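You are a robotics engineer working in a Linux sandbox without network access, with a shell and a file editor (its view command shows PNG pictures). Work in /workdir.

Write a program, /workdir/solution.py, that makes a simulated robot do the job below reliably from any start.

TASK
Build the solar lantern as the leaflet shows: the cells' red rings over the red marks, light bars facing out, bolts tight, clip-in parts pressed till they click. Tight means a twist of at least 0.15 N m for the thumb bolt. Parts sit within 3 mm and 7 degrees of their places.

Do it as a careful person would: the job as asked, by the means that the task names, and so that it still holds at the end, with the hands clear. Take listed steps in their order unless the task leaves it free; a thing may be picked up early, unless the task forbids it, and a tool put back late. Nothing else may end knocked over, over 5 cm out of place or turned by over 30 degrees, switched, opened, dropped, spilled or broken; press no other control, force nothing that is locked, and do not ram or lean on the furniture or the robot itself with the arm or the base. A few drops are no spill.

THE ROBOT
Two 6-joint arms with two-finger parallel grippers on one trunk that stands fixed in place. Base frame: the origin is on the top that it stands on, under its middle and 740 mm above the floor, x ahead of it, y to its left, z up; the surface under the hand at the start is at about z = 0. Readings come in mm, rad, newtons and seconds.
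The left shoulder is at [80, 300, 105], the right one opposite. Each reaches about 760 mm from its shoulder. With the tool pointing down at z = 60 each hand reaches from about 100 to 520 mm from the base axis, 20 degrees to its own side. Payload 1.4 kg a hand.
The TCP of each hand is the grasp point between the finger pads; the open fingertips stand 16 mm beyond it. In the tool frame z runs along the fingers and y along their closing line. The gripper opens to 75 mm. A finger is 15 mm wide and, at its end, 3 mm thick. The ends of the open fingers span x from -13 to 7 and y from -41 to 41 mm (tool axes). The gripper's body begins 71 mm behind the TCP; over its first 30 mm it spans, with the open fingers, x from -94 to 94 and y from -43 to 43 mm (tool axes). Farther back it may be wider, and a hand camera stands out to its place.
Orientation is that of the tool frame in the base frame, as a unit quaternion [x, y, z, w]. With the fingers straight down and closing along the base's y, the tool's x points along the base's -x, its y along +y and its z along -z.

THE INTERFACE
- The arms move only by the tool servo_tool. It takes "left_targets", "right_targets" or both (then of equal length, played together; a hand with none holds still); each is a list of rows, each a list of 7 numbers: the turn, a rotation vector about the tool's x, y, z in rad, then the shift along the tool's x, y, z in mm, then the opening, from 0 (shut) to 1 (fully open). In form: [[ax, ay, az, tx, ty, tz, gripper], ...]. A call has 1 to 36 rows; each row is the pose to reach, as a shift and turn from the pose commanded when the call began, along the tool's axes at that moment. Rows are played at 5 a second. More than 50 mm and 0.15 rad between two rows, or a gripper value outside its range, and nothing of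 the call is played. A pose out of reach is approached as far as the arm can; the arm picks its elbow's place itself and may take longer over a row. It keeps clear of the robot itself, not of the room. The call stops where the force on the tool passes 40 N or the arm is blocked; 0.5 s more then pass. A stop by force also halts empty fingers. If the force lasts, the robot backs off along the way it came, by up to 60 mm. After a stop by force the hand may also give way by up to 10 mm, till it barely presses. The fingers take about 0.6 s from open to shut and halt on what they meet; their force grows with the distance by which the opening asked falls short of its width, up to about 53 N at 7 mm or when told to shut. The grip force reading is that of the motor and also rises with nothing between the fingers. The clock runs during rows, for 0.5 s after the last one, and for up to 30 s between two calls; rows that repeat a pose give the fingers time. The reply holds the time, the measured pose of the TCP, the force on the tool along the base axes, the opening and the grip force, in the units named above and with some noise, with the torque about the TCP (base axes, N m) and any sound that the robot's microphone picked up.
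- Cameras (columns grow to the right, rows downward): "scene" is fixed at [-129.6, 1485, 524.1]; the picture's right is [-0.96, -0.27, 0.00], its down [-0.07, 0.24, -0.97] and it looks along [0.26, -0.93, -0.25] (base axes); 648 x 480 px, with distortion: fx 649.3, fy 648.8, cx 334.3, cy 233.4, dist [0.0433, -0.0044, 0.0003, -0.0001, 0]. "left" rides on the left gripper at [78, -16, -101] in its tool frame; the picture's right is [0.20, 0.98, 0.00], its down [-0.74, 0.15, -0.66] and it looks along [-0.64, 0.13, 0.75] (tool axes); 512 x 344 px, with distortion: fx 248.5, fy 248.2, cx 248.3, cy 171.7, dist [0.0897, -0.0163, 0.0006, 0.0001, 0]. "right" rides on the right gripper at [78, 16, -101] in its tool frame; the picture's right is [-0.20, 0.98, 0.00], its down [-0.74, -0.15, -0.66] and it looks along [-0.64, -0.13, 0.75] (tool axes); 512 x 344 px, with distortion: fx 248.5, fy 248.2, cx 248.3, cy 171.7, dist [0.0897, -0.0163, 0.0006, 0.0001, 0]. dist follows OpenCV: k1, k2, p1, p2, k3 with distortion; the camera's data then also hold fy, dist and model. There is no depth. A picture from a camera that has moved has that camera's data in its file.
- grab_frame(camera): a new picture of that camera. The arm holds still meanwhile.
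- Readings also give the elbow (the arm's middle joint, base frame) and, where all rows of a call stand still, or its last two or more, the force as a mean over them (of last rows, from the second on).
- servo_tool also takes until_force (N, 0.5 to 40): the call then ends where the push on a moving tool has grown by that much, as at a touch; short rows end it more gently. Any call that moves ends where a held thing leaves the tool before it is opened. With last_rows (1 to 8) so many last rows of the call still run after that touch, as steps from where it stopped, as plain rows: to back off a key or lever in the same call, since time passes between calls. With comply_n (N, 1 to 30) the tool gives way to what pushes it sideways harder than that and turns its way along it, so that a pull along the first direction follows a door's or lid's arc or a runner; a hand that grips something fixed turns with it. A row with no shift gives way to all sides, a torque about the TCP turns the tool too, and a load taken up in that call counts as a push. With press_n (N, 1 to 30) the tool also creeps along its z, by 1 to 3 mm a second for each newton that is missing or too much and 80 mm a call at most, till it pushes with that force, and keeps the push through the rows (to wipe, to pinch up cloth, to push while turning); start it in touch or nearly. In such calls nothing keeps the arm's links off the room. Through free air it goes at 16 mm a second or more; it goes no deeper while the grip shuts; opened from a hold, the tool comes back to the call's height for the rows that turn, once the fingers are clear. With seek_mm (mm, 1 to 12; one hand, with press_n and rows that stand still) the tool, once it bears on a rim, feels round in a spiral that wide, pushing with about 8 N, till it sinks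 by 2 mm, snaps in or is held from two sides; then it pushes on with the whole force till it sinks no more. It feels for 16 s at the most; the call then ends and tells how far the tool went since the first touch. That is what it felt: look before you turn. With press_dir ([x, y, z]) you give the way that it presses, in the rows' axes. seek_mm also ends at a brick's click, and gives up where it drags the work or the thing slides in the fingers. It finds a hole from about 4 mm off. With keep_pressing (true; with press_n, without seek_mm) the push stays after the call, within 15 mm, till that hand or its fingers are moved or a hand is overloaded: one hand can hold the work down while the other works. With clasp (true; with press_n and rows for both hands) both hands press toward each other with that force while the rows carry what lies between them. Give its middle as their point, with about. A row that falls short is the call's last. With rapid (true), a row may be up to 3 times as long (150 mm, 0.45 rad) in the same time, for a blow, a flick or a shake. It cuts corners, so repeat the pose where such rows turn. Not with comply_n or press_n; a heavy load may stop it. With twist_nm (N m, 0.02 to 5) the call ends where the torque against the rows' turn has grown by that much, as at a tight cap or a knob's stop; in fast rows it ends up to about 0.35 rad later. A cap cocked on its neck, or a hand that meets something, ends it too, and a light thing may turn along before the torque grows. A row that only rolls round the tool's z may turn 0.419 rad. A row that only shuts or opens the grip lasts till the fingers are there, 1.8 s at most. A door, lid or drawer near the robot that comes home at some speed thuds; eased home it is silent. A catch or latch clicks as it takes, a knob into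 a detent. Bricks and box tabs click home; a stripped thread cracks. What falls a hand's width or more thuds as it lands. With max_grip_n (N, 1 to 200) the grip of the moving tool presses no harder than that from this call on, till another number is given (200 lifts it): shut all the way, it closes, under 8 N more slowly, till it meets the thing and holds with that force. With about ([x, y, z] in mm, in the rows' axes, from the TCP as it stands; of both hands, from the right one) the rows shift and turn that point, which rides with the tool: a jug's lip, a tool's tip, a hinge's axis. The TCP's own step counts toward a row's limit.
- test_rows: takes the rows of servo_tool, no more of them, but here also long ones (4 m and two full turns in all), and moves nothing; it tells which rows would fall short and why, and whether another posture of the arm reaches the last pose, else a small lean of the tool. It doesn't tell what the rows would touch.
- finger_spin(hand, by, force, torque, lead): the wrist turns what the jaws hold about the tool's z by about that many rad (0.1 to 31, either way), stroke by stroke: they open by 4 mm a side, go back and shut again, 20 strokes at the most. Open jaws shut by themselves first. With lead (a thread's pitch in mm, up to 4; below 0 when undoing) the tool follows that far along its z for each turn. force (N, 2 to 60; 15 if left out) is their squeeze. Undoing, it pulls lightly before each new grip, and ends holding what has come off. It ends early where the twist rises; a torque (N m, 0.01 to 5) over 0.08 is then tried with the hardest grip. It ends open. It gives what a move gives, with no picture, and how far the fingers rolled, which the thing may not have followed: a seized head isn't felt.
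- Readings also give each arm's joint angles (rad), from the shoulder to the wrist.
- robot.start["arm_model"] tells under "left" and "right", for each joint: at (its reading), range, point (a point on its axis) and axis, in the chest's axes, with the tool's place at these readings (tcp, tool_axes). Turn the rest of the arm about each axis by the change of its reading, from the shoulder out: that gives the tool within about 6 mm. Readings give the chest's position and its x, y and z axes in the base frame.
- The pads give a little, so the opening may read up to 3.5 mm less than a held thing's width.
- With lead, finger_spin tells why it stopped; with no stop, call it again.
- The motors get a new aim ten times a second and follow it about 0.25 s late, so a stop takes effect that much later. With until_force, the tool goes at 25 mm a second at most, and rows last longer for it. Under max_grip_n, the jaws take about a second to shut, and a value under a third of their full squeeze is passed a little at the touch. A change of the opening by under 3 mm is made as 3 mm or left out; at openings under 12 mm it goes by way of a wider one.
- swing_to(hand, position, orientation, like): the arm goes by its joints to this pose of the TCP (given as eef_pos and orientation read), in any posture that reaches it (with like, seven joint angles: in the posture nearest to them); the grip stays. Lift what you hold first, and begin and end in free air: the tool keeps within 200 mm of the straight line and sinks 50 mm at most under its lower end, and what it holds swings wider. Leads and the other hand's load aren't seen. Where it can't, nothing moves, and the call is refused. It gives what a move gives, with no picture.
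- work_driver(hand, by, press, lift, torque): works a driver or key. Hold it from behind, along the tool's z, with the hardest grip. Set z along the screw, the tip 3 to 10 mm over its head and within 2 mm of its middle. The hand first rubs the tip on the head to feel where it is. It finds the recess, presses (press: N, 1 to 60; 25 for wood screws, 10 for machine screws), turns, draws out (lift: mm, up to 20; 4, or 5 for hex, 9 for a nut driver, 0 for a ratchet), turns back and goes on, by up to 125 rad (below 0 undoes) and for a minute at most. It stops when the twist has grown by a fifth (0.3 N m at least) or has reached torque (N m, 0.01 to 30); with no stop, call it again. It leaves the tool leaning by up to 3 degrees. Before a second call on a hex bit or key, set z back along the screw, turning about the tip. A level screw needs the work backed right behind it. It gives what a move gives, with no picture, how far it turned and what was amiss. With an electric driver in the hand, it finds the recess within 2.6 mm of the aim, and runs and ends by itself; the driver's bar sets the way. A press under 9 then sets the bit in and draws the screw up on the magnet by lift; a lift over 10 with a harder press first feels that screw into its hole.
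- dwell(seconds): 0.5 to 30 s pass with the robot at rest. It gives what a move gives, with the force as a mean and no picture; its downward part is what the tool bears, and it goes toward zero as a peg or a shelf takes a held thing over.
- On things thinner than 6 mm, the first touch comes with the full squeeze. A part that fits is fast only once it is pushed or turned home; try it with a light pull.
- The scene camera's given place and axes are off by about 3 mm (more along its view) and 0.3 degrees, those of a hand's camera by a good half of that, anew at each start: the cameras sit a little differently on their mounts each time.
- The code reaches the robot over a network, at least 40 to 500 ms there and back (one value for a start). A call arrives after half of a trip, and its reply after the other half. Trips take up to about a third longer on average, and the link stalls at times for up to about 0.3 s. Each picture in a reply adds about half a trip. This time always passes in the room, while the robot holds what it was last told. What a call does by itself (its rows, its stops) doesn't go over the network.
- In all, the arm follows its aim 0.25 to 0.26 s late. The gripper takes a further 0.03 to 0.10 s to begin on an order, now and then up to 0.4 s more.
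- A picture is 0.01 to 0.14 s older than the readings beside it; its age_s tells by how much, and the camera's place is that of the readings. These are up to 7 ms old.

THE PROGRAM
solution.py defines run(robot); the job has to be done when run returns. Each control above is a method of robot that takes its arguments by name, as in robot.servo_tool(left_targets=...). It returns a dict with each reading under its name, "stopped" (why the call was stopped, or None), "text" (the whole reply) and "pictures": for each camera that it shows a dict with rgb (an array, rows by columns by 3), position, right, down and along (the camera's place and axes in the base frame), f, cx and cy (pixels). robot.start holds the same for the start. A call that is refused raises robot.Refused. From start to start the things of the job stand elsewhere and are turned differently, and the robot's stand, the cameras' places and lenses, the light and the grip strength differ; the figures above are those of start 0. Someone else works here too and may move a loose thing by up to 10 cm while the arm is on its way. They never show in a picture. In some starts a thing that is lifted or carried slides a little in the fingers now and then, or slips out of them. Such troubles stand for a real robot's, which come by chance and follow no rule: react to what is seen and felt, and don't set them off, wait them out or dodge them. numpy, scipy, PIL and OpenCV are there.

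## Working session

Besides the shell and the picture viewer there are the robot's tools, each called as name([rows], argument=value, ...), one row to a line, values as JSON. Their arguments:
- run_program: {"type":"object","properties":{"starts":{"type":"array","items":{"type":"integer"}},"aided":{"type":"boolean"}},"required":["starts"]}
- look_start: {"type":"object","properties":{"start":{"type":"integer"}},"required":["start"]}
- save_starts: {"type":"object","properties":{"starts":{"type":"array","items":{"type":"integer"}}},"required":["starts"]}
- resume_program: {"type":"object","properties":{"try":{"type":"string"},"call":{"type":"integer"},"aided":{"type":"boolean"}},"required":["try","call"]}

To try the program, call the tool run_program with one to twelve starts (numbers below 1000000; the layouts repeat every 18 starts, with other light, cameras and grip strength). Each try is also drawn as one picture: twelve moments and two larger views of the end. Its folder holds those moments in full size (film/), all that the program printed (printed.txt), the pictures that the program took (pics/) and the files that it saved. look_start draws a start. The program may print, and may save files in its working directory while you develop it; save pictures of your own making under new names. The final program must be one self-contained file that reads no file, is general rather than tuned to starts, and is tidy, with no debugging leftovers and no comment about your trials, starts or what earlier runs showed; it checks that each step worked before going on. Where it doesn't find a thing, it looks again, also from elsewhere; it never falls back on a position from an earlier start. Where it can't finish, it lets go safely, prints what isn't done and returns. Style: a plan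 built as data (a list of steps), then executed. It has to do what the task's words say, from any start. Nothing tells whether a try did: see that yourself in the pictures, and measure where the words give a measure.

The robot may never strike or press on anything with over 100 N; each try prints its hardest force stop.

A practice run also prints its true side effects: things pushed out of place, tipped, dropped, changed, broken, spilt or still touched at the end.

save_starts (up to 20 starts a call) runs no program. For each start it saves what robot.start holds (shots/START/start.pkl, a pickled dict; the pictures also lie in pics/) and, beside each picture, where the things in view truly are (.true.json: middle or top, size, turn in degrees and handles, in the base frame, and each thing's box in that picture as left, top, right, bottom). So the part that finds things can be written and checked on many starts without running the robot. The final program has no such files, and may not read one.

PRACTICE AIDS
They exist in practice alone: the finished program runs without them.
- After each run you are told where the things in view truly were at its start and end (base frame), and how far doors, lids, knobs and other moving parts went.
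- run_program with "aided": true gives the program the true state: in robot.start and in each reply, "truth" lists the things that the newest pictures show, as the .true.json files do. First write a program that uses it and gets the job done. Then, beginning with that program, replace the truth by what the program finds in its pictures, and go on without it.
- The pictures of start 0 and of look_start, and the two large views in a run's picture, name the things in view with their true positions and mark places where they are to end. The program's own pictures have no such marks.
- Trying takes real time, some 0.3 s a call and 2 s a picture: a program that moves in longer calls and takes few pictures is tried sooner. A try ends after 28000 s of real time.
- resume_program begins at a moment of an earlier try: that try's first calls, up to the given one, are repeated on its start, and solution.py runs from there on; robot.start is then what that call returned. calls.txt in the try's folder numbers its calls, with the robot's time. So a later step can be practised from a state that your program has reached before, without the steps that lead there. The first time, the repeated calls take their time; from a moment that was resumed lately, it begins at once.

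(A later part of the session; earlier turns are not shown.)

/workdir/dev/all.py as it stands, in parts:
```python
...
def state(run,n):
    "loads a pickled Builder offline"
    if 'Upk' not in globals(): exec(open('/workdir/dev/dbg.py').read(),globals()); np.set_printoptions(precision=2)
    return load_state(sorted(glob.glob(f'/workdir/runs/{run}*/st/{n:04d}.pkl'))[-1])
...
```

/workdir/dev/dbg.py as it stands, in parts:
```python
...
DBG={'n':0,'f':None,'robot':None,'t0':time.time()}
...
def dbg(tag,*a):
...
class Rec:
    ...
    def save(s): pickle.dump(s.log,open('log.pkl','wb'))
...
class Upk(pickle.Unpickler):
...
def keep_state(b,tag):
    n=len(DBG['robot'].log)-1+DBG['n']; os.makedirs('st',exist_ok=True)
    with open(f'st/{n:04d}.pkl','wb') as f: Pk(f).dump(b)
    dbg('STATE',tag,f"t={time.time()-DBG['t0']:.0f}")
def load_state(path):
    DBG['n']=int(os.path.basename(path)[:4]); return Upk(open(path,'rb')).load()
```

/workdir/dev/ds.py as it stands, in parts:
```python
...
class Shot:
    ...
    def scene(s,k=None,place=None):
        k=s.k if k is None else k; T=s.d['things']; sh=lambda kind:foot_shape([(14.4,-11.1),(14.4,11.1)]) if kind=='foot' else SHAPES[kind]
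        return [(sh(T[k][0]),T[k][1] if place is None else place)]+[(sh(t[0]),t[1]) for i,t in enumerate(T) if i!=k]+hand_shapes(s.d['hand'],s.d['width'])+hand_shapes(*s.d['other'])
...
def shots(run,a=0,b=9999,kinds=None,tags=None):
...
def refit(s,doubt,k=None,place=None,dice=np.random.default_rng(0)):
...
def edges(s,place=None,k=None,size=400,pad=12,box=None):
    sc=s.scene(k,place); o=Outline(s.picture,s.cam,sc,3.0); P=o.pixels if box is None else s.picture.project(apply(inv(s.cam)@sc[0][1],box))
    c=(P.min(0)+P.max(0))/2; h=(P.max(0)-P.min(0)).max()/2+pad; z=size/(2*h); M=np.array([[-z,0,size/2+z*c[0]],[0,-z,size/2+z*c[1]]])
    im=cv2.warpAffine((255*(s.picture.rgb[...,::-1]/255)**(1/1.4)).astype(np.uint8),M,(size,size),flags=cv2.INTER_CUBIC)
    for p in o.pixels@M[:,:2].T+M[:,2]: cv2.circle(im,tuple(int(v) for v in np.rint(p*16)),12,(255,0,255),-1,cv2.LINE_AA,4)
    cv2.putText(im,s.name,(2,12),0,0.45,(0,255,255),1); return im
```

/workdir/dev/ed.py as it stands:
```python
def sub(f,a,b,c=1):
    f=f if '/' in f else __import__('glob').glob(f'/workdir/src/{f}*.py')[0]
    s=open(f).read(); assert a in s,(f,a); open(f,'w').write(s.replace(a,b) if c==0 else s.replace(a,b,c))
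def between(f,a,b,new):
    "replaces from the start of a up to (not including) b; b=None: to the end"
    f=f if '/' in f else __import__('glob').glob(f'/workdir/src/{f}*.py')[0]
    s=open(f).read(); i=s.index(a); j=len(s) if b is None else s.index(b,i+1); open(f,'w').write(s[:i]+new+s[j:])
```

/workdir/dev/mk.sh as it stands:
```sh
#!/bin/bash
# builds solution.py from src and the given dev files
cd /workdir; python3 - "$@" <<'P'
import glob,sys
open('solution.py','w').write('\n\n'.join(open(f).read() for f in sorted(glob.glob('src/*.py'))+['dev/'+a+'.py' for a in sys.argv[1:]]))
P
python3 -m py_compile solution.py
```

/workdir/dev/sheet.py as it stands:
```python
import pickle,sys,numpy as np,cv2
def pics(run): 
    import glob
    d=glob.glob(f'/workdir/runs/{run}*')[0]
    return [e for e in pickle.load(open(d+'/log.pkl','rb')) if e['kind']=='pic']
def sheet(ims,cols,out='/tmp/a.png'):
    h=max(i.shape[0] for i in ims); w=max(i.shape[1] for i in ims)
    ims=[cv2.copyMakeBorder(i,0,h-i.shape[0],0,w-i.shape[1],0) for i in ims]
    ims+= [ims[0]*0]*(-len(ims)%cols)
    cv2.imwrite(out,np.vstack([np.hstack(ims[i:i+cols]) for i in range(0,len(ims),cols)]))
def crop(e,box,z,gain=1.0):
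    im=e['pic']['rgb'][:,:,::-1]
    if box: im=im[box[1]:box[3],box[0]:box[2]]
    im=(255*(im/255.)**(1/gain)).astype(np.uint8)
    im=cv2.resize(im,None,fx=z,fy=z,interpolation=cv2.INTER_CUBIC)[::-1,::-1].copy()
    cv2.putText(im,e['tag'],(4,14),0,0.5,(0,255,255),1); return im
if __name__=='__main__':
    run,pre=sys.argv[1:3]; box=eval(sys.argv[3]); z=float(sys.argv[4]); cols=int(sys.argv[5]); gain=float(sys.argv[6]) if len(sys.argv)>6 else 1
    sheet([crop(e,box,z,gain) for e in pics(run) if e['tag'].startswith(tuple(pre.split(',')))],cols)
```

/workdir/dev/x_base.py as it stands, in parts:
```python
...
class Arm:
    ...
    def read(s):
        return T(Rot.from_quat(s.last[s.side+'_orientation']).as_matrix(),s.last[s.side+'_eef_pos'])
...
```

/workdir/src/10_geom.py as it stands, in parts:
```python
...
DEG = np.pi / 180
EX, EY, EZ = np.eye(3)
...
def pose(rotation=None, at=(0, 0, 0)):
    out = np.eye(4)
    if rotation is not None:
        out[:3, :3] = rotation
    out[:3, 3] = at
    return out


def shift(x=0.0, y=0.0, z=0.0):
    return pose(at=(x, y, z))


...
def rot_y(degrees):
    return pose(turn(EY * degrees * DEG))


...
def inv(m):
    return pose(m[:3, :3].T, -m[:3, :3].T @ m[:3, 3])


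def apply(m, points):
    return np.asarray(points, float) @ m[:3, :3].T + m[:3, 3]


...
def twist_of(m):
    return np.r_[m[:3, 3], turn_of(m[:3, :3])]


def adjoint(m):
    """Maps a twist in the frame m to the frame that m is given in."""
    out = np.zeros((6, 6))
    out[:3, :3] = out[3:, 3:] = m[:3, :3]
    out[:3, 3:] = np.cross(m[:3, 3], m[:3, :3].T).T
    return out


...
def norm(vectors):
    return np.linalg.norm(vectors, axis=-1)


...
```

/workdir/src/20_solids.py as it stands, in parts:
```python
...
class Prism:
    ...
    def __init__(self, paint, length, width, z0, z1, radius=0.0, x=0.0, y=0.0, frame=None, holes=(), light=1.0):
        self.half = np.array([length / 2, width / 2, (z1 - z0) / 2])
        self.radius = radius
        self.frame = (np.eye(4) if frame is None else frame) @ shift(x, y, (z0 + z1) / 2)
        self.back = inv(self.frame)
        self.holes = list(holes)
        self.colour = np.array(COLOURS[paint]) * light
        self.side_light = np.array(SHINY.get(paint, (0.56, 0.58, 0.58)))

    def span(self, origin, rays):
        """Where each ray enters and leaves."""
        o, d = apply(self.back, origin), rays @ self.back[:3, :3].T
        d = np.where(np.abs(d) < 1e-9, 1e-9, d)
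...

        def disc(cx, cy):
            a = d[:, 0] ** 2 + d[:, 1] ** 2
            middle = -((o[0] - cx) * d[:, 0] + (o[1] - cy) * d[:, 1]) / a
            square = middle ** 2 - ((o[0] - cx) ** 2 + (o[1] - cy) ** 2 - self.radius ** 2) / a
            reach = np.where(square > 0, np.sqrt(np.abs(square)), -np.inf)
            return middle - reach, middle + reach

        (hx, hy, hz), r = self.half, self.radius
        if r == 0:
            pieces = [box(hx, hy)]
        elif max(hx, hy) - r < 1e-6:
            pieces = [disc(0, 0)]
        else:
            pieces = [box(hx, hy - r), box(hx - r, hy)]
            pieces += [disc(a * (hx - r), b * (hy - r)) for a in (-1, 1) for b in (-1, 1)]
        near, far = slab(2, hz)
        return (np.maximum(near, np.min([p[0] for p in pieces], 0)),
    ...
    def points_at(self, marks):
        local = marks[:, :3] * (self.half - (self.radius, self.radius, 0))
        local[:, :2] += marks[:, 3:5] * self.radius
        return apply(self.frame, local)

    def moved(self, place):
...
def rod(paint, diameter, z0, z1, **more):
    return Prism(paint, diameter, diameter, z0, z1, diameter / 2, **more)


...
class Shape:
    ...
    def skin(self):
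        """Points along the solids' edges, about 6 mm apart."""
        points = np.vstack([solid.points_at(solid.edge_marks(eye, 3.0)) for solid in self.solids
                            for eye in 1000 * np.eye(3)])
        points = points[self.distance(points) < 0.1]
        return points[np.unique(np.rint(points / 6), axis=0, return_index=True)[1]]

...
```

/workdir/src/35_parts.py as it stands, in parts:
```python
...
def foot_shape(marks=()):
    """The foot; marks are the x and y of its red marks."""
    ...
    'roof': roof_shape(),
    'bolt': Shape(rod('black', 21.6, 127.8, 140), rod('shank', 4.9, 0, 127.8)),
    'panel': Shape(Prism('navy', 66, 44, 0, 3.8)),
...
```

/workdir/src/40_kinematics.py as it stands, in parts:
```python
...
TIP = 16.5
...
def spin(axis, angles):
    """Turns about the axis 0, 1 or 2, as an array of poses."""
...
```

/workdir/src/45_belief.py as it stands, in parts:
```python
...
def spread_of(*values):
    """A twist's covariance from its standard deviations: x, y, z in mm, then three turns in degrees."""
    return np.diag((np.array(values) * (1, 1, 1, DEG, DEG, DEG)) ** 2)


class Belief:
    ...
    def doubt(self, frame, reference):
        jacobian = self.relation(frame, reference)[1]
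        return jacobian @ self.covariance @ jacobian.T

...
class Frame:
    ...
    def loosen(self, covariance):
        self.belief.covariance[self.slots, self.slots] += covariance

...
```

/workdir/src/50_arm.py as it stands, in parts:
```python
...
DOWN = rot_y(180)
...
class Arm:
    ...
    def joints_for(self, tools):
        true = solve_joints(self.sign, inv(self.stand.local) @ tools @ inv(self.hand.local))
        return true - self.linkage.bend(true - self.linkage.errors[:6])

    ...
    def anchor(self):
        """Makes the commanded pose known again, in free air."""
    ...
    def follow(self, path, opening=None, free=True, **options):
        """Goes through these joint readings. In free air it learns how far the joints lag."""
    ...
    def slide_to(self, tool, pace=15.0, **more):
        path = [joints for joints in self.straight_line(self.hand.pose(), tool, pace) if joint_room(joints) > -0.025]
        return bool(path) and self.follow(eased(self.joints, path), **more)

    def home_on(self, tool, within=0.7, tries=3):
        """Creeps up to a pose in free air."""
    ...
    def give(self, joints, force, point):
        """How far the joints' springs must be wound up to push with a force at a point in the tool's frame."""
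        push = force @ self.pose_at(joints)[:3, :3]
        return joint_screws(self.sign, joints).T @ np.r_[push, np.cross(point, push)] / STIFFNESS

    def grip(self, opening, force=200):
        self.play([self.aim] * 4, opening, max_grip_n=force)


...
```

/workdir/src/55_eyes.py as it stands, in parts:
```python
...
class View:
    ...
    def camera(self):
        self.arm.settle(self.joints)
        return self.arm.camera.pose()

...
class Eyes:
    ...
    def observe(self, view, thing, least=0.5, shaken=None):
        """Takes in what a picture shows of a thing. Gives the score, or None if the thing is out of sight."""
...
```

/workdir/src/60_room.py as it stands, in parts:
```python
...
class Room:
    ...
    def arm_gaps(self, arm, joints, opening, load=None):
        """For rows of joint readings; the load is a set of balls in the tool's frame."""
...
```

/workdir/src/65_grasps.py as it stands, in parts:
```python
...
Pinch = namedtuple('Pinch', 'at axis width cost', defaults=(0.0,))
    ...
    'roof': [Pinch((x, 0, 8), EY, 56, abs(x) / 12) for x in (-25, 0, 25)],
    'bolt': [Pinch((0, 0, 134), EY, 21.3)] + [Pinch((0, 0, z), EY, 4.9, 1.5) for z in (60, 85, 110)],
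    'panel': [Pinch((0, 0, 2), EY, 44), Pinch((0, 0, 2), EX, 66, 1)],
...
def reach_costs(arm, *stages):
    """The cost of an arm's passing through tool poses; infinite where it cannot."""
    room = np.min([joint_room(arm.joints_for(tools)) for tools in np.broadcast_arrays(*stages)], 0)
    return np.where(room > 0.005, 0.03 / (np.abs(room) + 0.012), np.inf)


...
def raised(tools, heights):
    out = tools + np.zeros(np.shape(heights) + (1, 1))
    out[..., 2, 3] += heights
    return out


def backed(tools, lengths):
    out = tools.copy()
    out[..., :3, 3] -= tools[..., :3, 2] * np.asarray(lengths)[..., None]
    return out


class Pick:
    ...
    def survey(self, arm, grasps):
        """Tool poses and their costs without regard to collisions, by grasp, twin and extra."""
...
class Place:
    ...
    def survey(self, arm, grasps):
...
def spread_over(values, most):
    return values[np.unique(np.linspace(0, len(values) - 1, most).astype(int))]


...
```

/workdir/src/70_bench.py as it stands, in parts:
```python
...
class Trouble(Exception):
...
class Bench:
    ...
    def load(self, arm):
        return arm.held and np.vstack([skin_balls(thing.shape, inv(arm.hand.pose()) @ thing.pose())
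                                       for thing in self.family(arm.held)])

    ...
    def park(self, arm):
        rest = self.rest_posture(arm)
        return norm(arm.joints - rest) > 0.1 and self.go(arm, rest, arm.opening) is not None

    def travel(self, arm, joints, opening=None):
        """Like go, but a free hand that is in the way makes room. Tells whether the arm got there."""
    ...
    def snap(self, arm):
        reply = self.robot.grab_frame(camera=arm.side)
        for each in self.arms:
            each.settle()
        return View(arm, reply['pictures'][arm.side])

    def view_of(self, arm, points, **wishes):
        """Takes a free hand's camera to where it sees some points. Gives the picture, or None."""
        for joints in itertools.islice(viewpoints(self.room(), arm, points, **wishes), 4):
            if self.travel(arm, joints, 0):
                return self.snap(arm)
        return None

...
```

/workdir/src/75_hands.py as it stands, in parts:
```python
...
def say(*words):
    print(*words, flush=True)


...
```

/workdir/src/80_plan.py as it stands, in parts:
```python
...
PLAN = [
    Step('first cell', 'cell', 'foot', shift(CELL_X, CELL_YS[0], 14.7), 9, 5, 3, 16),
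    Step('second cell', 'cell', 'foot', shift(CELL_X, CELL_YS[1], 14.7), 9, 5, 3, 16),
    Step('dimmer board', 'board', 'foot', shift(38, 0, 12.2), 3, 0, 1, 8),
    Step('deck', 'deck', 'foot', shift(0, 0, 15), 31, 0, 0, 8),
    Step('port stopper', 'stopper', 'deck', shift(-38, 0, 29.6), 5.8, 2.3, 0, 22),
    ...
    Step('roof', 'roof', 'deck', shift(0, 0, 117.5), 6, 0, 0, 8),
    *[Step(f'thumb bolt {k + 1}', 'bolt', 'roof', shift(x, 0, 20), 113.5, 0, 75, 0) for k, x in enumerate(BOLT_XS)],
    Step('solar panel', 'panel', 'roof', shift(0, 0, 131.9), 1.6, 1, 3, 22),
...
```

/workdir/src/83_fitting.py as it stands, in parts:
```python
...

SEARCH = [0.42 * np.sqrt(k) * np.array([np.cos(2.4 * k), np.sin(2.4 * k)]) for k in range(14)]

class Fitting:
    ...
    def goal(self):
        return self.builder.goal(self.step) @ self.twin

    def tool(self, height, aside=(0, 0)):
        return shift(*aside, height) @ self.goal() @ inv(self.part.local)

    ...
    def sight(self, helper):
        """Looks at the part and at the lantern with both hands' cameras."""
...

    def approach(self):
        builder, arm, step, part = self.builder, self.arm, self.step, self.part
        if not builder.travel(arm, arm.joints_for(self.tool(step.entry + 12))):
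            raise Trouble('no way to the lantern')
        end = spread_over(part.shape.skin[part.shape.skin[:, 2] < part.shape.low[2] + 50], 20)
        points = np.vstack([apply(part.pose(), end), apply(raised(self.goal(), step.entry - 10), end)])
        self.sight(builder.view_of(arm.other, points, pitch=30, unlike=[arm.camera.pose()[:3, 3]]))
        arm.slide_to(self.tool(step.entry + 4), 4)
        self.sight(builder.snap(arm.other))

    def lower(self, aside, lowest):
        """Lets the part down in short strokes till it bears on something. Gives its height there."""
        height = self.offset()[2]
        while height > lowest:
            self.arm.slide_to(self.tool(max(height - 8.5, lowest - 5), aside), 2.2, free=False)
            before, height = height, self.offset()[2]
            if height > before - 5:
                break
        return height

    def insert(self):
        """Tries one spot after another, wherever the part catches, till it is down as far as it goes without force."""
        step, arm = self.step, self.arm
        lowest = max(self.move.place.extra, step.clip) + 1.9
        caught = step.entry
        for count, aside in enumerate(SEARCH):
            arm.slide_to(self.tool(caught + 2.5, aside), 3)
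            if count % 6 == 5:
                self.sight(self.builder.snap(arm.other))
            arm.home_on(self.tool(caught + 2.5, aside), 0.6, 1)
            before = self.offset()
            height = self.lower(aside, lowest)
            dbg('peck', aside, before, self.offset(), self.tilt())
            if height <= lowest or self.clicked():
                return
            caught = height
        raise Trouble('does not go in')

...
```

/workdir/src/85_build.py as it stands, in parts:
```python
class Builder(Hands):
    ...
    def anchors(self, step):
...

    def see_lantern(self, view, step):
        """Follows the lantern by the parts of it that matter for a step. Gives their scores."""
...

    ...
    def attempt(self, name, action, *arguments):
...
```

```bash
cd /workdir; python3 - <<'E'
exec(open('/workdir/dev/ed.py').read())
sub('35',"rod('black', 21.6, 127.8, 140), rod('shank', 4.9, 0, 127.8)","rod('black', 22, 127.8, 140), rod('shank', 5, 0, 127.8)")
sub('65',"Pinch((0, 0, 134), EY, 21.3)] + [Pinch((0, 0, z), EY, 4.9, 1.5)","Pinch((0, 0, 134), EY, 22)] + [Pinch((0, 0, z), EY, 5, 1.5)")
E
cat > /tmp/t.py <<'E'
import sys; sys.argv=sys.argv[:1]
exec(open('/workdir/dev/ds.py').read())
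ims=[[],[]]
for s in shots('019',622,760):
    if s.name[4:10] in('0742_r','0755_r','0642_l','0667_l'):
        g,l,m=refit(s,s.d['things'][s.k][3])
        ims[0].append(edges(s,size=480)); ims[1].append(edges(s,g.place,size=480))
sheet(ims[0]+ims[1],4)
E
python3 /tmp/t.py
```

```text
(no output)
```

View /tmp/a.png

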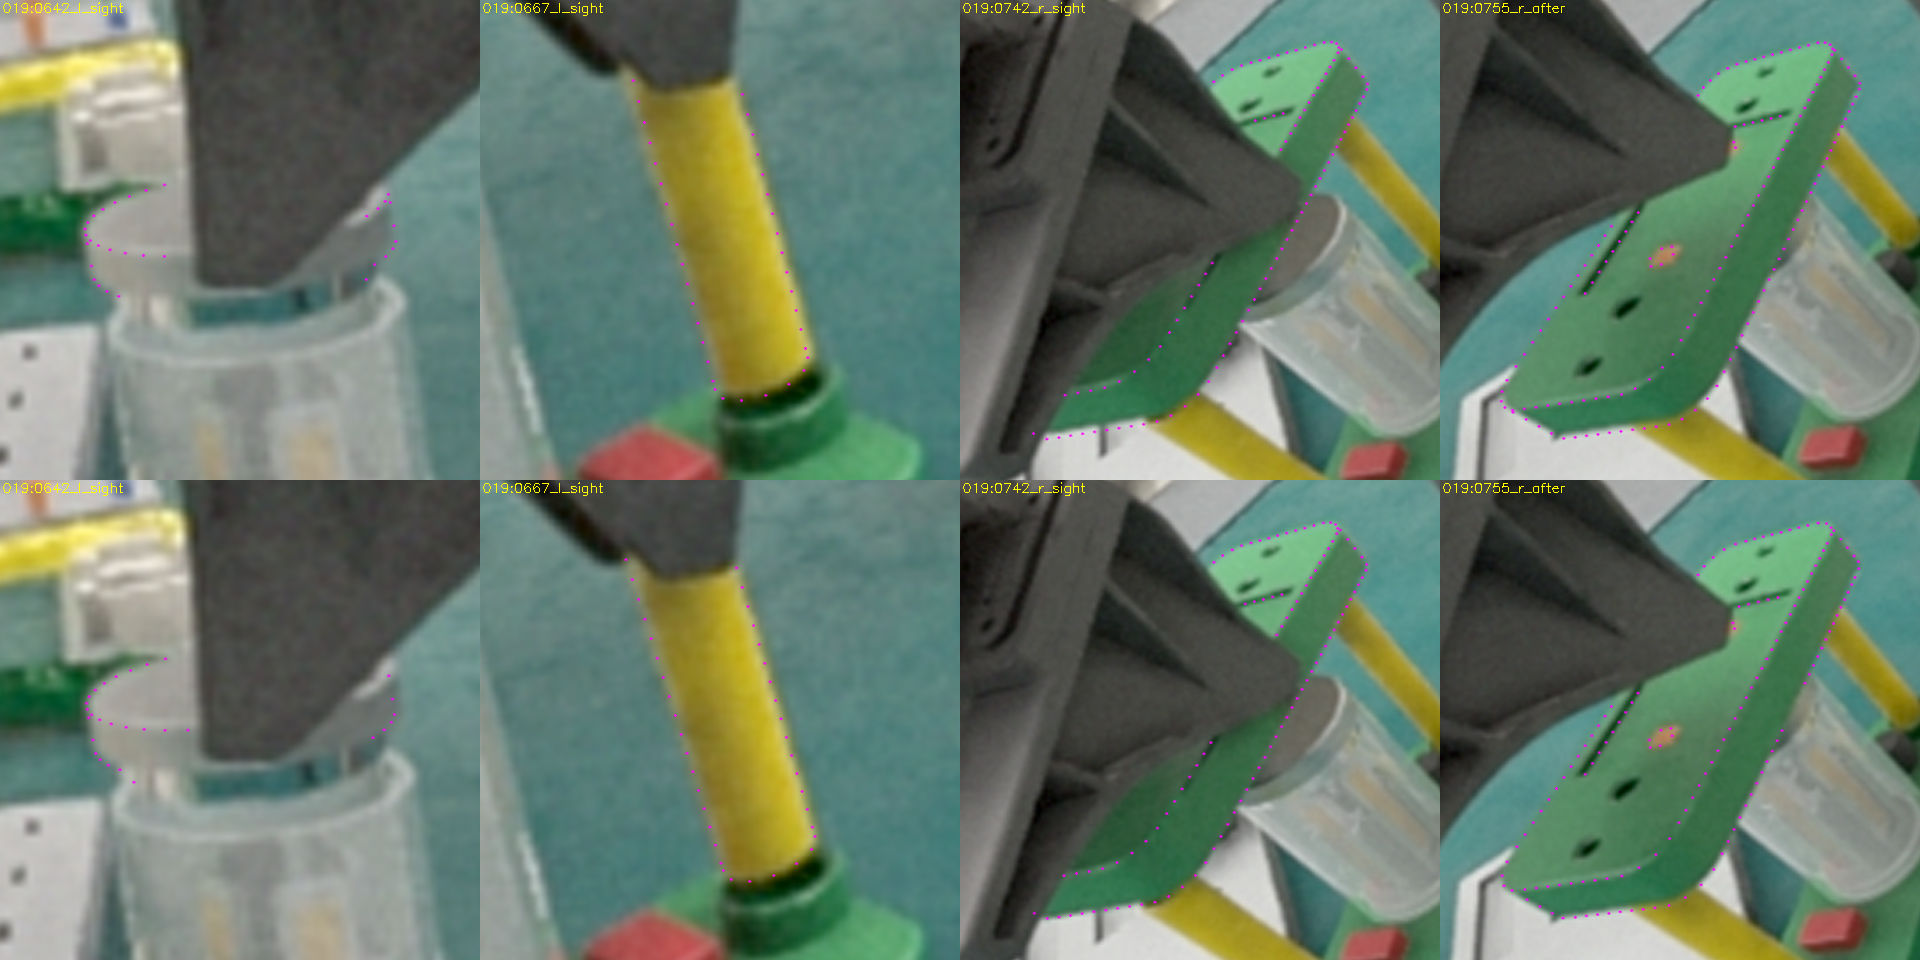

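```bash
cd /workdir; cat > /tmp/e.py <<'E'
exec(open('/workdir/dev/ed.py').read())
sub('20','''        self.holes = list(holes)
''','''        self.holes = list(holes)
        self.rims = np.array([-1, 1]) * self.half[2]
        for hole in self.holes:
            own = hole.back @ self.frame
            if own[2, 2] > 0.99:
                hole.rims = np.clip(hole.rims, *(own[2, 3] + self.rims))
''')
sub('20','''        (hx, hy, hz), r = self.half, self.radius
        eye = apply''','''        (hx, hy, _), r, hz = self.half, self.radius, np.ptp(self.rims) / 2
        eye = apply''')
sub('20','''        local[:, :2] += marks[:, 3:5] * self.radius
''','''        local[:, :2] += marks[:, 3:5] * self.radius
        local[:, 2] = np.interp(marks[:, 2], (-1, 1), self.rims)
''')
E
python3 /tmp/e.py
cat > /tmp/t.py <<'E'
import sys; sys.argv=sys.argv[:1]
exec(open('/workdir/dev/ds.py').read())
ims=[]
for s in shots('019',622,760):
    if s.name[4:10] in('0728_l','0755_r','0755_l','0745_l'):
        g,l,m=refit(s,s.d['things'][s.k][3]); print(s.name,g.edges,g.count,twist_of(inv(s.scene()[0][1])@g.place)/(1,1,1,DEG,DEG,DEG))
        ims.append(edges(s,g.place,size=640))
    if s.name[4:10] in('0664_l','0711_l'):
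        k=[t[0] for t in s.d['things']].index('deck')
        g,l,m=refit(s,s.d['things'][k][3],k); print(s.name,g.edges,g.count,twist_of(inv(s.scene(k)[0][1])@g.place)/(1,1,1,DEG,DEG,DEG))
        ims.append(edges(s,g.place,k,size=640))
sheet(ims,3)
E
python3 /tmp/t.py; cat dev/t_find.py
```

```text
019:0664_l_sight 0.9347826086956522 138 [ 1.44  3.02  1.77  0.1  -0.52  0.3 ]
019:0711_l_sight 0.8322981366459627 161 [ 0.06 -0.69 -0.6  -0.36  0.25 -0.63]
019:0728_l_pre 0.925 440 [ 0.01  0.15 -0.38  0.48 -0.12  0.01]
019:0745_l_sight 0.6947162426614482 511 [-0.09 -0.07  0.06 -0.12 -0.21 -0.11]
019:0755_l_after 0.7740492170022372 447 [-0.02 -0.03 -0.04 -0.11  0.02 -0.01]
019:0755_r_after 0.7976190476190477 252 [-2.14 -2.5  -1.76 -0.19  0.24 -0.17]
exec(open('/workdir/dev/all.py').read())
V='-v' in sys.argv
def trace_find(thing,point,scores,merit):
    LOG.append(merit)
    if V: print('    ',thing.kind,point[:2].round(),np.array(scores),round(merit,2))
for s in [int(a) for a in sys.argv[1:] if a!='-v']:
    log,B,A,views=replay_survey(s)
    things=[Thing(B,k) for k in list(LOOKS)[:12]]; E=Eyes(B,things); t0=time.time(); out=[]; M={}
    for t in things[:12]:
        LOG=[]; M[t]=LOG
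        if t.kind in SEATS: t.shape=Shape(*t.shape.solids,*[x.moved(p) for k,p in SEATS[t.kind] for x in SHAPES[k].solids])
        if t.kind in SPARE_SEATS:
            sv=B.save(); t.put(things[3],SPARE_SEATS[t.kind],spread_of(.6,.6,.4,1,1,1)); t.known=True
            sc=[E.observe(v,t) or 0 for v in E.best_views(views,t,3)]; out.append(f'[{t.kind} tray {np.array(sc)}]')
            if np.mean(sc)>0.58: continue
            B.restore(sv)
        E.find(views,t,t.looks.rests[:1])
        if t.kind in SEATS:
            t.shape=SHAPES[t.kind]
            for k,p in SEATS[t.kind]:
                c=Thing(B,k); c.put(t,p,spread_of(.5,.5,.4,.7,.7,1)); c.known=True; things.append(c)
    for t in things:
        if t.kind in('deck','cell','bar'):
            k,lead=E.prefer(views,t,[(t.shape,UPRIGHT),(t.shape,rot_z(180))]); out.append(f'{t.kind[0]}{k}:{lead:.2f}')
            if k: t.local=t.local@rot_z(180)
        if t.kind=='foot':
            for y in CELL_YS:
                k,lead=E.prefer(views,t,[(foot_shape([(CELL_X+d,y)]),UPRIGHT) for d in(24.6,-24.6)]); out.append(f'm{k}:{lead:.2f}')
    T=truths(log)
    for t in things[:12]:
        x=[x for x in T if x['name'].endswith(t.kind)]
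        e=f"{norm(t.middle()[:2]-x[0]['centre'][:2]):.0f}" if x and t.known else '?' if t.known else 'MISSING'
        if x and t.known and t.looks.turns and t.kind not in('stopper','handle'):
            c=360/t.looks.turns; e+=f"/{(yaw_of(t.pose())-x[0]['yaw']+c/2)%c-c/2:.0f}"
        out.append(f"{t.kind[:4]} {e} ({max(M[t]+[0]):.2f},{len(M[t])})")
    print(s,f'{time.time()-t0:.0f}s',' '.join(out),flush=True)
    for v in views: v.picture.slopes={}
    pickle.dump((B,A,views,things),open(f'/tmp/w{s}.pkl','wb'))
```

View /tmp/a.png

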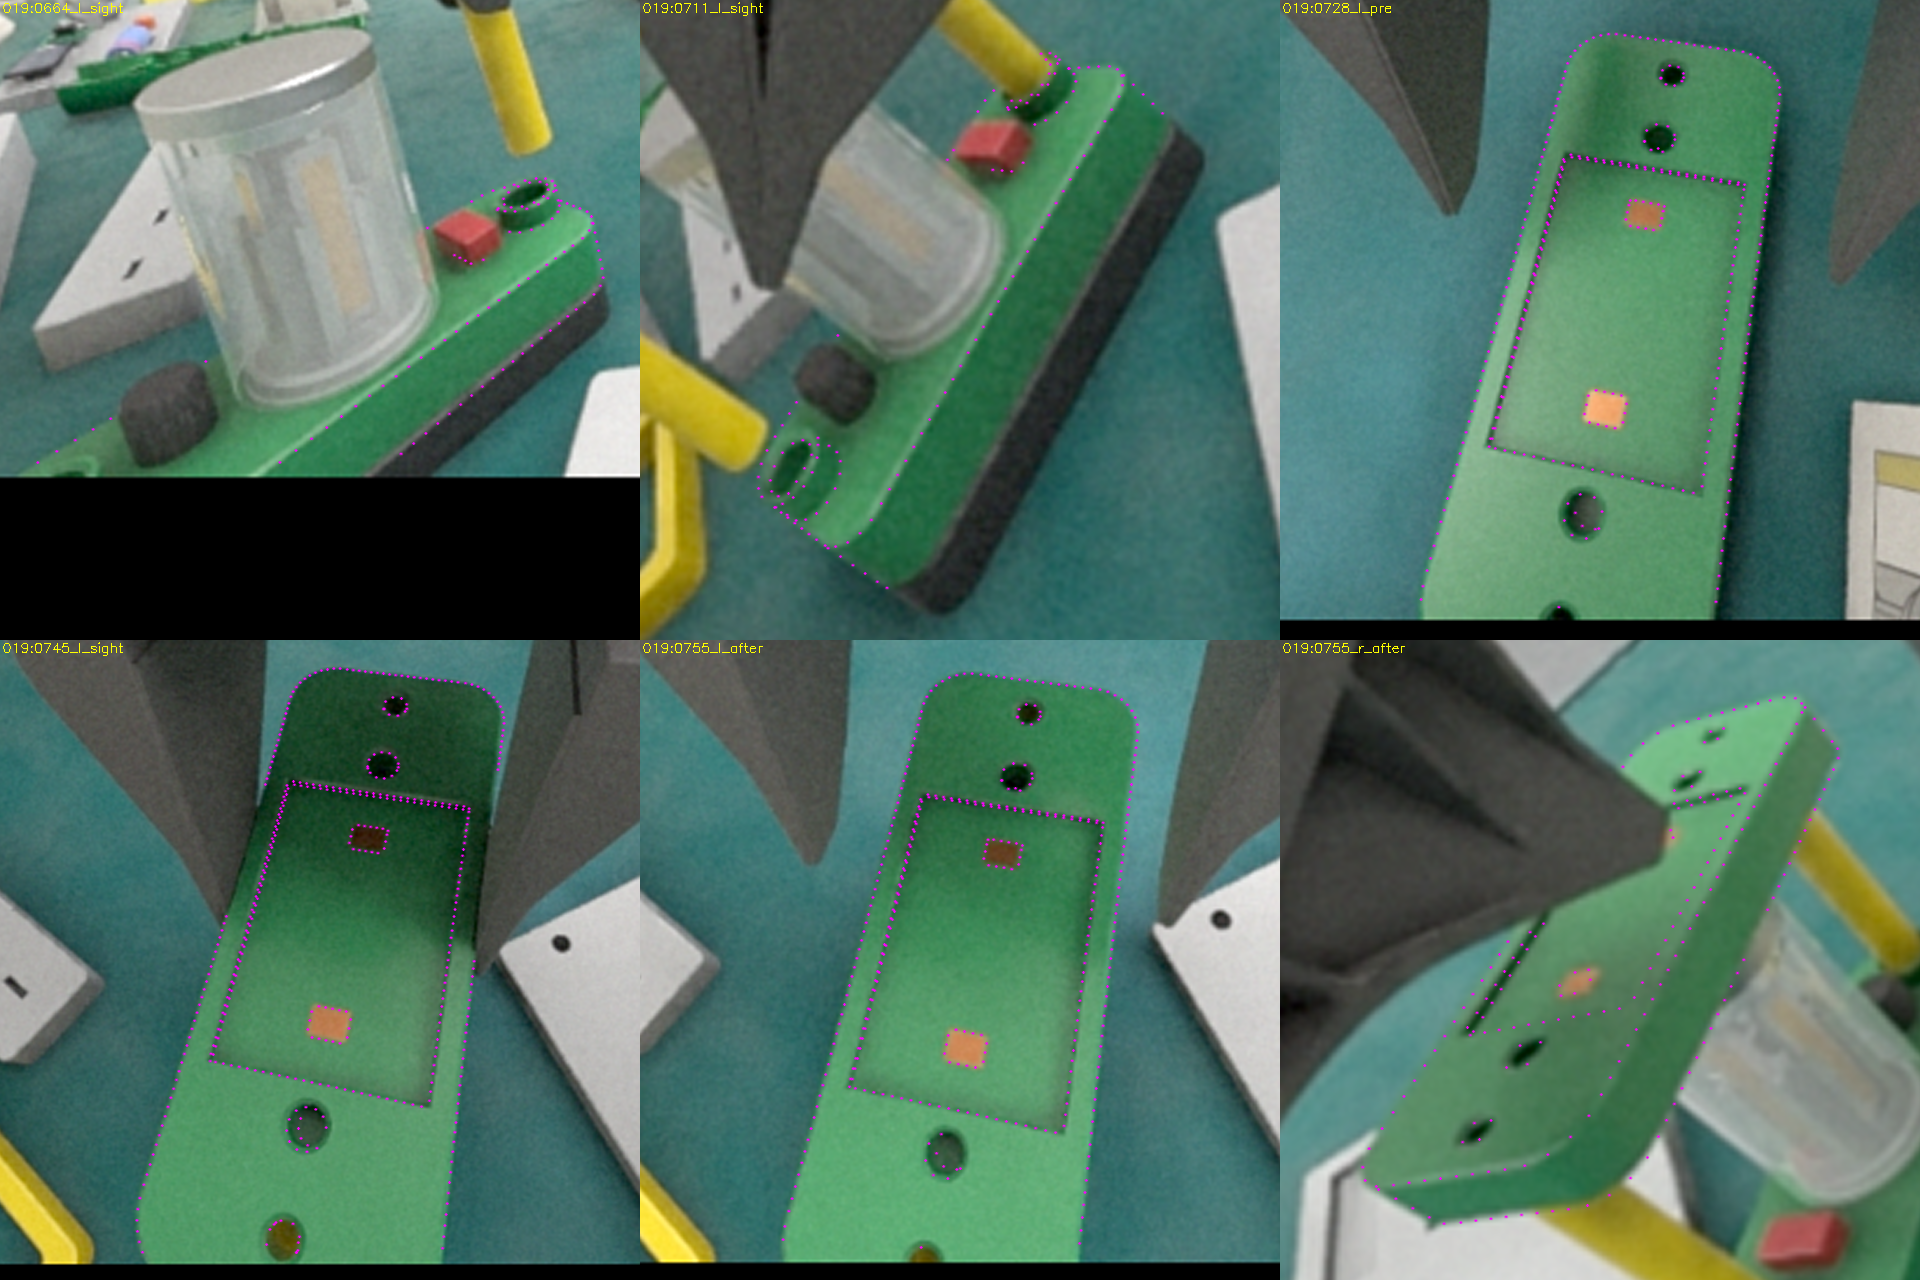

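```bash
cd /workdir
cat > /tmp/e.py <<'E'
exec(open('/workdir/dev/ed.py').read())
between('83','    def approach(self):','    def lower(self','''    def doubt(self):
        """How unsure the place of the part's end over its seat is, sideways, in mm."""
        rows = self.part.pose()[:2, :3] @ adjoint(shift(z=-self.part.shape.low[2]))[:3]
        return np.sqrt(np.linalg.eigvalsh(rows @ self.builder.belief.doubt(self.part, self.builder.placed[self.step.host][0]) @ rows.T)[-1])

    def approach(self):
        builder, arm, step, part = self.builder, self.arm, self.step, self.part
        if not builder.travel(arm, arm.joints_for(self.tool(step.entry + 12))):
            raise Trouble('no way to the lantern')
        end = spread_over(part.shape.skin[part.shape.skin[:, 2] < part.shape.low[2] + 50], 20)
        eyes = [arm.camera.pose()[:3, 3]]
        for _ in range(3):
            points = np.vstack([apply(part.pose(), end), apply(raised(self.goal(), step.entry - 10), end)])
            self.sight(builder.view_of(arm.other, points, pitch=30, unlike=eyes))
            eyes = eyes[1:] + [arm.other.camera.pose()[:3, 3]]
            dbg('doubt', self.doubt())
            if self.doubt() < 0.8:
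                break
        arm.slide_to(self.tool(step.entry + 4), 4)
        self.sight(builder.snap(arm.other))

''')
sub('83','for k in range(14)]','for k in range(30)]')
sub('80',"shift(x, 0, 20), 113.5, 0, 75, 0)","shift(x, 0, 18), 115.5, 0, 0, 0)")
sub('83',"lowest = max(self.move.place.extra, step.clip) + 1.9","lowest = max(self.move.place.extra, step.clip) + 1.9 + 2 * (step.kind == 'bolt')")
open('/workdir/src/84_screwing.py','w').write('''# ---------------------------------------------------------------- turning a thumb bolt

HEAD, HEAD_WIDTH = 134.0, 22.0
Stroke = namedtuple('Stroke', 'cost arm tools')


def plan_stroke(room, arm, low, high):
    """The best clockwise sweep of a hand round an upright bolt's head that goes down from one point to another."""
    best, headings = Stroke(np.inf, arm, None), np.arange(720, 0, -8)
    for lean in (0, 5, -5, 10, -10, 15, -15, 22, -22, 30, -30):
        tools = spin(2, headings * DEG) @ rot_y(lean) @ DOWN @ shift(z=3 - TIP)
        costs = reach_costs(arm, shift(*low) @ tools, shift(*high) @ raised(tools, 4))
        rows = np.flatnonzero(costs < 0.7)
        if len(rows):
            rows = rows[room.arm_gaps(arm, arm.joints_for(shift(*low) @ raised(tools[rows], 2)), HEAD_WIDTH + 9) > 1.5]
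        for run in np.split(rows, np.flatnonzero(np.diff(rows) > 1) + 1):
            cost = abs(lean) / 10 + 60 / min(len(run) - 1, 20) if len(run) > 4 else np.inf
            if cost < best.cost:
                spare = max(len(run) - 21, 0) // 2
                best = Stroke(cost, arm, tools[run[spare:spare + 21]])
    return best
''')
E
python3 /tmp/e.py
cat > dev/x_bolt.py <<'E'
def tr(b,*names):
    T=DBG['robot'].log[-1][2].get('truth') or []
    return [(x['name'][-4:],x['centre'],x['yaw'],x['tilt']) for x in T if x['name'].endswith(names) and (x['name']!='thumb bolt' or norm(np.array(x['centre'][:2])-b.foot.pose()[:2,3])<80)]
def screw(b,step,force=12,twist=0.15,most=40):
    bolt=b.placed[step.name][0]
    high=apply(bolt.pose(),HEAD*EZ); low=np.r_[high[:2],139.7]
    room=b.room(bolt)
    S=[plan_stroke(room,a,low,high) for a in b.arms]; s=min(S,key=lambda s:s.cost); arm=s.arm
    dbg('stroke',[x.cost for x in S],arm.side,len(s.tools),np.arccos(-s.tools[0,2,2])/DEG,high)
    b.park(arm.other)
    mid=len(s.tools)//2
    at=lambda:shift(*apply(bolt.pose(),HEAD*EZ))
    b.travel(arm,arm.joints_for(backed(at()@s.tools[mid],12)) if np.isfinite(arm.joints_for(backed(at()@s.tools[mid],12))).all() else arm.joints_for(at()@s.tools[mid]),HEAD_WIDTH+12)
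    arm.slide_to(at()@s.tools[mid],5)
    arm.follow(list(arm.joints_for(at()@s.tools[mid::-1])))
    stops=0
    for k in range(most):
        v=b.snap(arm); bolt.loosen(spread_of(.3,.3,1,.1,.1,.1))
        sc=b.see_lantern(v,step),b.eyes.observe(v,bolt,0.38)
        T=tr(b,'bolt','foot','roof')
        if k%4==0: dbg('turn',b,v,[*b.anchors(step),bolt],*sc)
        arm.home_on(at()@s.tools[0],0.8,1)
        arm.grip(0,force)
        path=arm.joints_for(at()@s.tools); path=path+np.array([arm.give(q,-3*EZ,13*EZ) for q in path])
        done=arm.follow(list(path[1:]),free=False,twist_nm=twist)
        r=DBG['robot'].log[-1][2]
        dbg('S',k,at()[:3,3],T,'w',arm.width,'g',r[arm.side+'_grip_force'],'tq',str(r[arm.side+'_torque']),'lag',(arm.aim-arm.joints)/DEG,apply(arm.hand.pose(),13.5*EZ)-at()[:3,3],done)
        arm.grip(HEAD_WIDTH+9)
        n=int(np.argmin(norm(path-arm.joints)))
        if arm.adrift: arm.anchor()
        arm.follow(list(arm.joints_for(at()@s.tools[n::-1])))
        stops+=not done
        if stops>=2: break
    b.snap(arm); dbg('end',tr(b,'bolt','foot','roof'))
    arm.slide_to(backed(arm.hand.pose(),15),5)
E
cat > dev/x_run.py <<'E'
RESUME='/workdir/runs/017_start0/st/0622.pkl'; UPTO=17; SKIP=()
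def run(robot):
    R=Rec(robot)
    try:
        if RESUME:
            b=load_state(RESUME)
            for a in b.arms: a.clicks=0
        else: b=Builder(R); b.survey(); b.attempt('foot',b.stand_foot,PLAN); keep_state(b,'survey')
        for step in PLAN[:UPTO]:
            if step.name in b.placed or step.name in SKIP: continue
            b.attempt(step.name,b.fit_part,step); keep_state(b,step.name)
        screw(b,PLAN[16]); keep_state(b,'screwed')
    except Trouble as e: say('TROUBLE',e); dbg('TROUBLE',e)
    finally: R.save()
E
sed -i 's/^def load_state(path):/def load_state(path):\n    def fix(p):\n        p.rims=np.array([-1,1])*p.half[2]\n        return p/' dev/dbg.py
python3 - <<'E'
s=open('/workdir/dev/dbg.py').read()
i=s.index('def load_state(path):')
s=s[:i]+'''def load_state(path):
    DBG['n']=int(os.path.basename(path)[:4]); b=Upk(open(path,'rb')).load()
    b.foot.shape=foot_shape(b.marks)
    return b
'''
open('/workdir/dev/dbg.py','w').write(s)
E
cat > /tmp/t.py <<'E'
exec(open('/workdir/dev/all.py').read())
b=state('019',755)
for st in PLAN[16:18]:
    g=b.goal(st); high=apply(g,HEAD*EZ); low=np.r_[high[:2],139.7]
    for a in b.arms:
        s=plan_stroke(b.room(),a,low,high); print(st.name,a.side,high,s.cost,s.tools is not None and (len(s.tools),np.arccos(-s.tools[0,2,2])/DEG))
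E
python3 /tmp/t.py; dev/mk.sh dbg x_bolt x_run
```

```text
thumb bolt 1 left [257.09   6.72 151.37] 5.785714285714286 (15, np.float64(14.999999999999995))
thumb bolt 1 right [257.09   6.72 151.37] 5.0 (16, np.float64(10.000000000000012))
thumb bolt 2 left [370.29  46.54 151.96] 6.485714285714286 (15, np.float64(21.999999999999996))
thumb bolt 2 right [370.29  46.54 151.96] 7.285714285714286 (15, np.float64(30.000000000000004))
```

resume_program(try="017_start0", call=622, aided=true)

```text
start 0: the program ran to its end; ended at 1717 s after 286 calls; force stops 0; side effects: none; picture: runs/020_start0/film.png
truly, at the start (base frame, mm): lantern foot middle [282.0, 14.0, 10.0], turned 174.0 degrees; dimmer board middle [207.0, 176.0, 37.0], turned -122.0 degrees; lantern deck middle [415.0, 238.0, 20.0], turned -84.0 degrees; lamp core middle [410.0, 117.0, 19.0], turned -119.0 degrees; light bar middle [373.0, -101.0, 29.0], turned -95.0 degrees; light bar middle [369.0, -143.0, 29.0], turned -95.0 degrees; light bar middle [365.0, -185.0, 29.0], turned -95.0 degrees; light bar middle [361.0, -227.0, 29.0], turned -95.0 degrees; mirror disc middle [206.0, -87.0, 9.0], turned -91.0 degrees; lantern pillar middle [452.0, -160.0, 54.0], turned -83.0 degrees; lantern pillar middle [459.0, -208.0, 54.0], turned -83.0 degrees; lantern roof middle [501.0, 213.0, 8.0], turned -92.0 degrees; lantern cell middle [235.0, 248.0, 16.0], turned -122.0 degrees; lantern cell middle [265.0, 229.0, 16.0], turned 58.0 degrees; port stopper middle [264.0, -134.0, 6.0], turned 24.0 degrees; thumb bolt middle [466.0, -258.0, 74.0], turned -82.0 degrees
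truly, at the end (base frame, mm): lantern foot middle [304.0, 29.0, 10.0], turned 18.0 degrees; lantern deck middle [304.0, 29.0, 35.0], turned 18.0 degrees; lamp core middle [304.0, 29.0, 59.0], turned -72.0 degrees; light bar middle [307.0, 19.0, 70.0], turned 18.0 degrees; light bar middle [301.0, 40.0, 70.0], turned -162.0 degrees; lantern globe middle [305.0, 29.0, 72.0], turned -172.0 degrees; mirror disc middle [305.0, 29.0, 109.0], turned -62.0 degrees; lantern pillar middle [247.0, 10.0, 79.0], turned -86.0 degrees; lantern pillar middle [362.0, 47.0, 79.0], turned -132.0 degrees; lantern roof middle [304.0, 28.0, 126.0], turned 17.0 degrees; dimmer knob middle [340.0, 40.0, 44.0], turned 5.0 degrees; port stopper middle [268.0, 17.0, 38.0], turned 18.0 degrees; thumb bolt middle [247.0, 11.0, 77.0], turned -44.0 degrees; wide solar panel middle [306.0, 204.0, 22.0], turned -122.0 degrees; lantern handle middle [446.0, -59.0, 7.0], turned -97.0 degrees; lantern parts holder middle [246.0, 180.0, 10.0], turned -122.0 degrees
```

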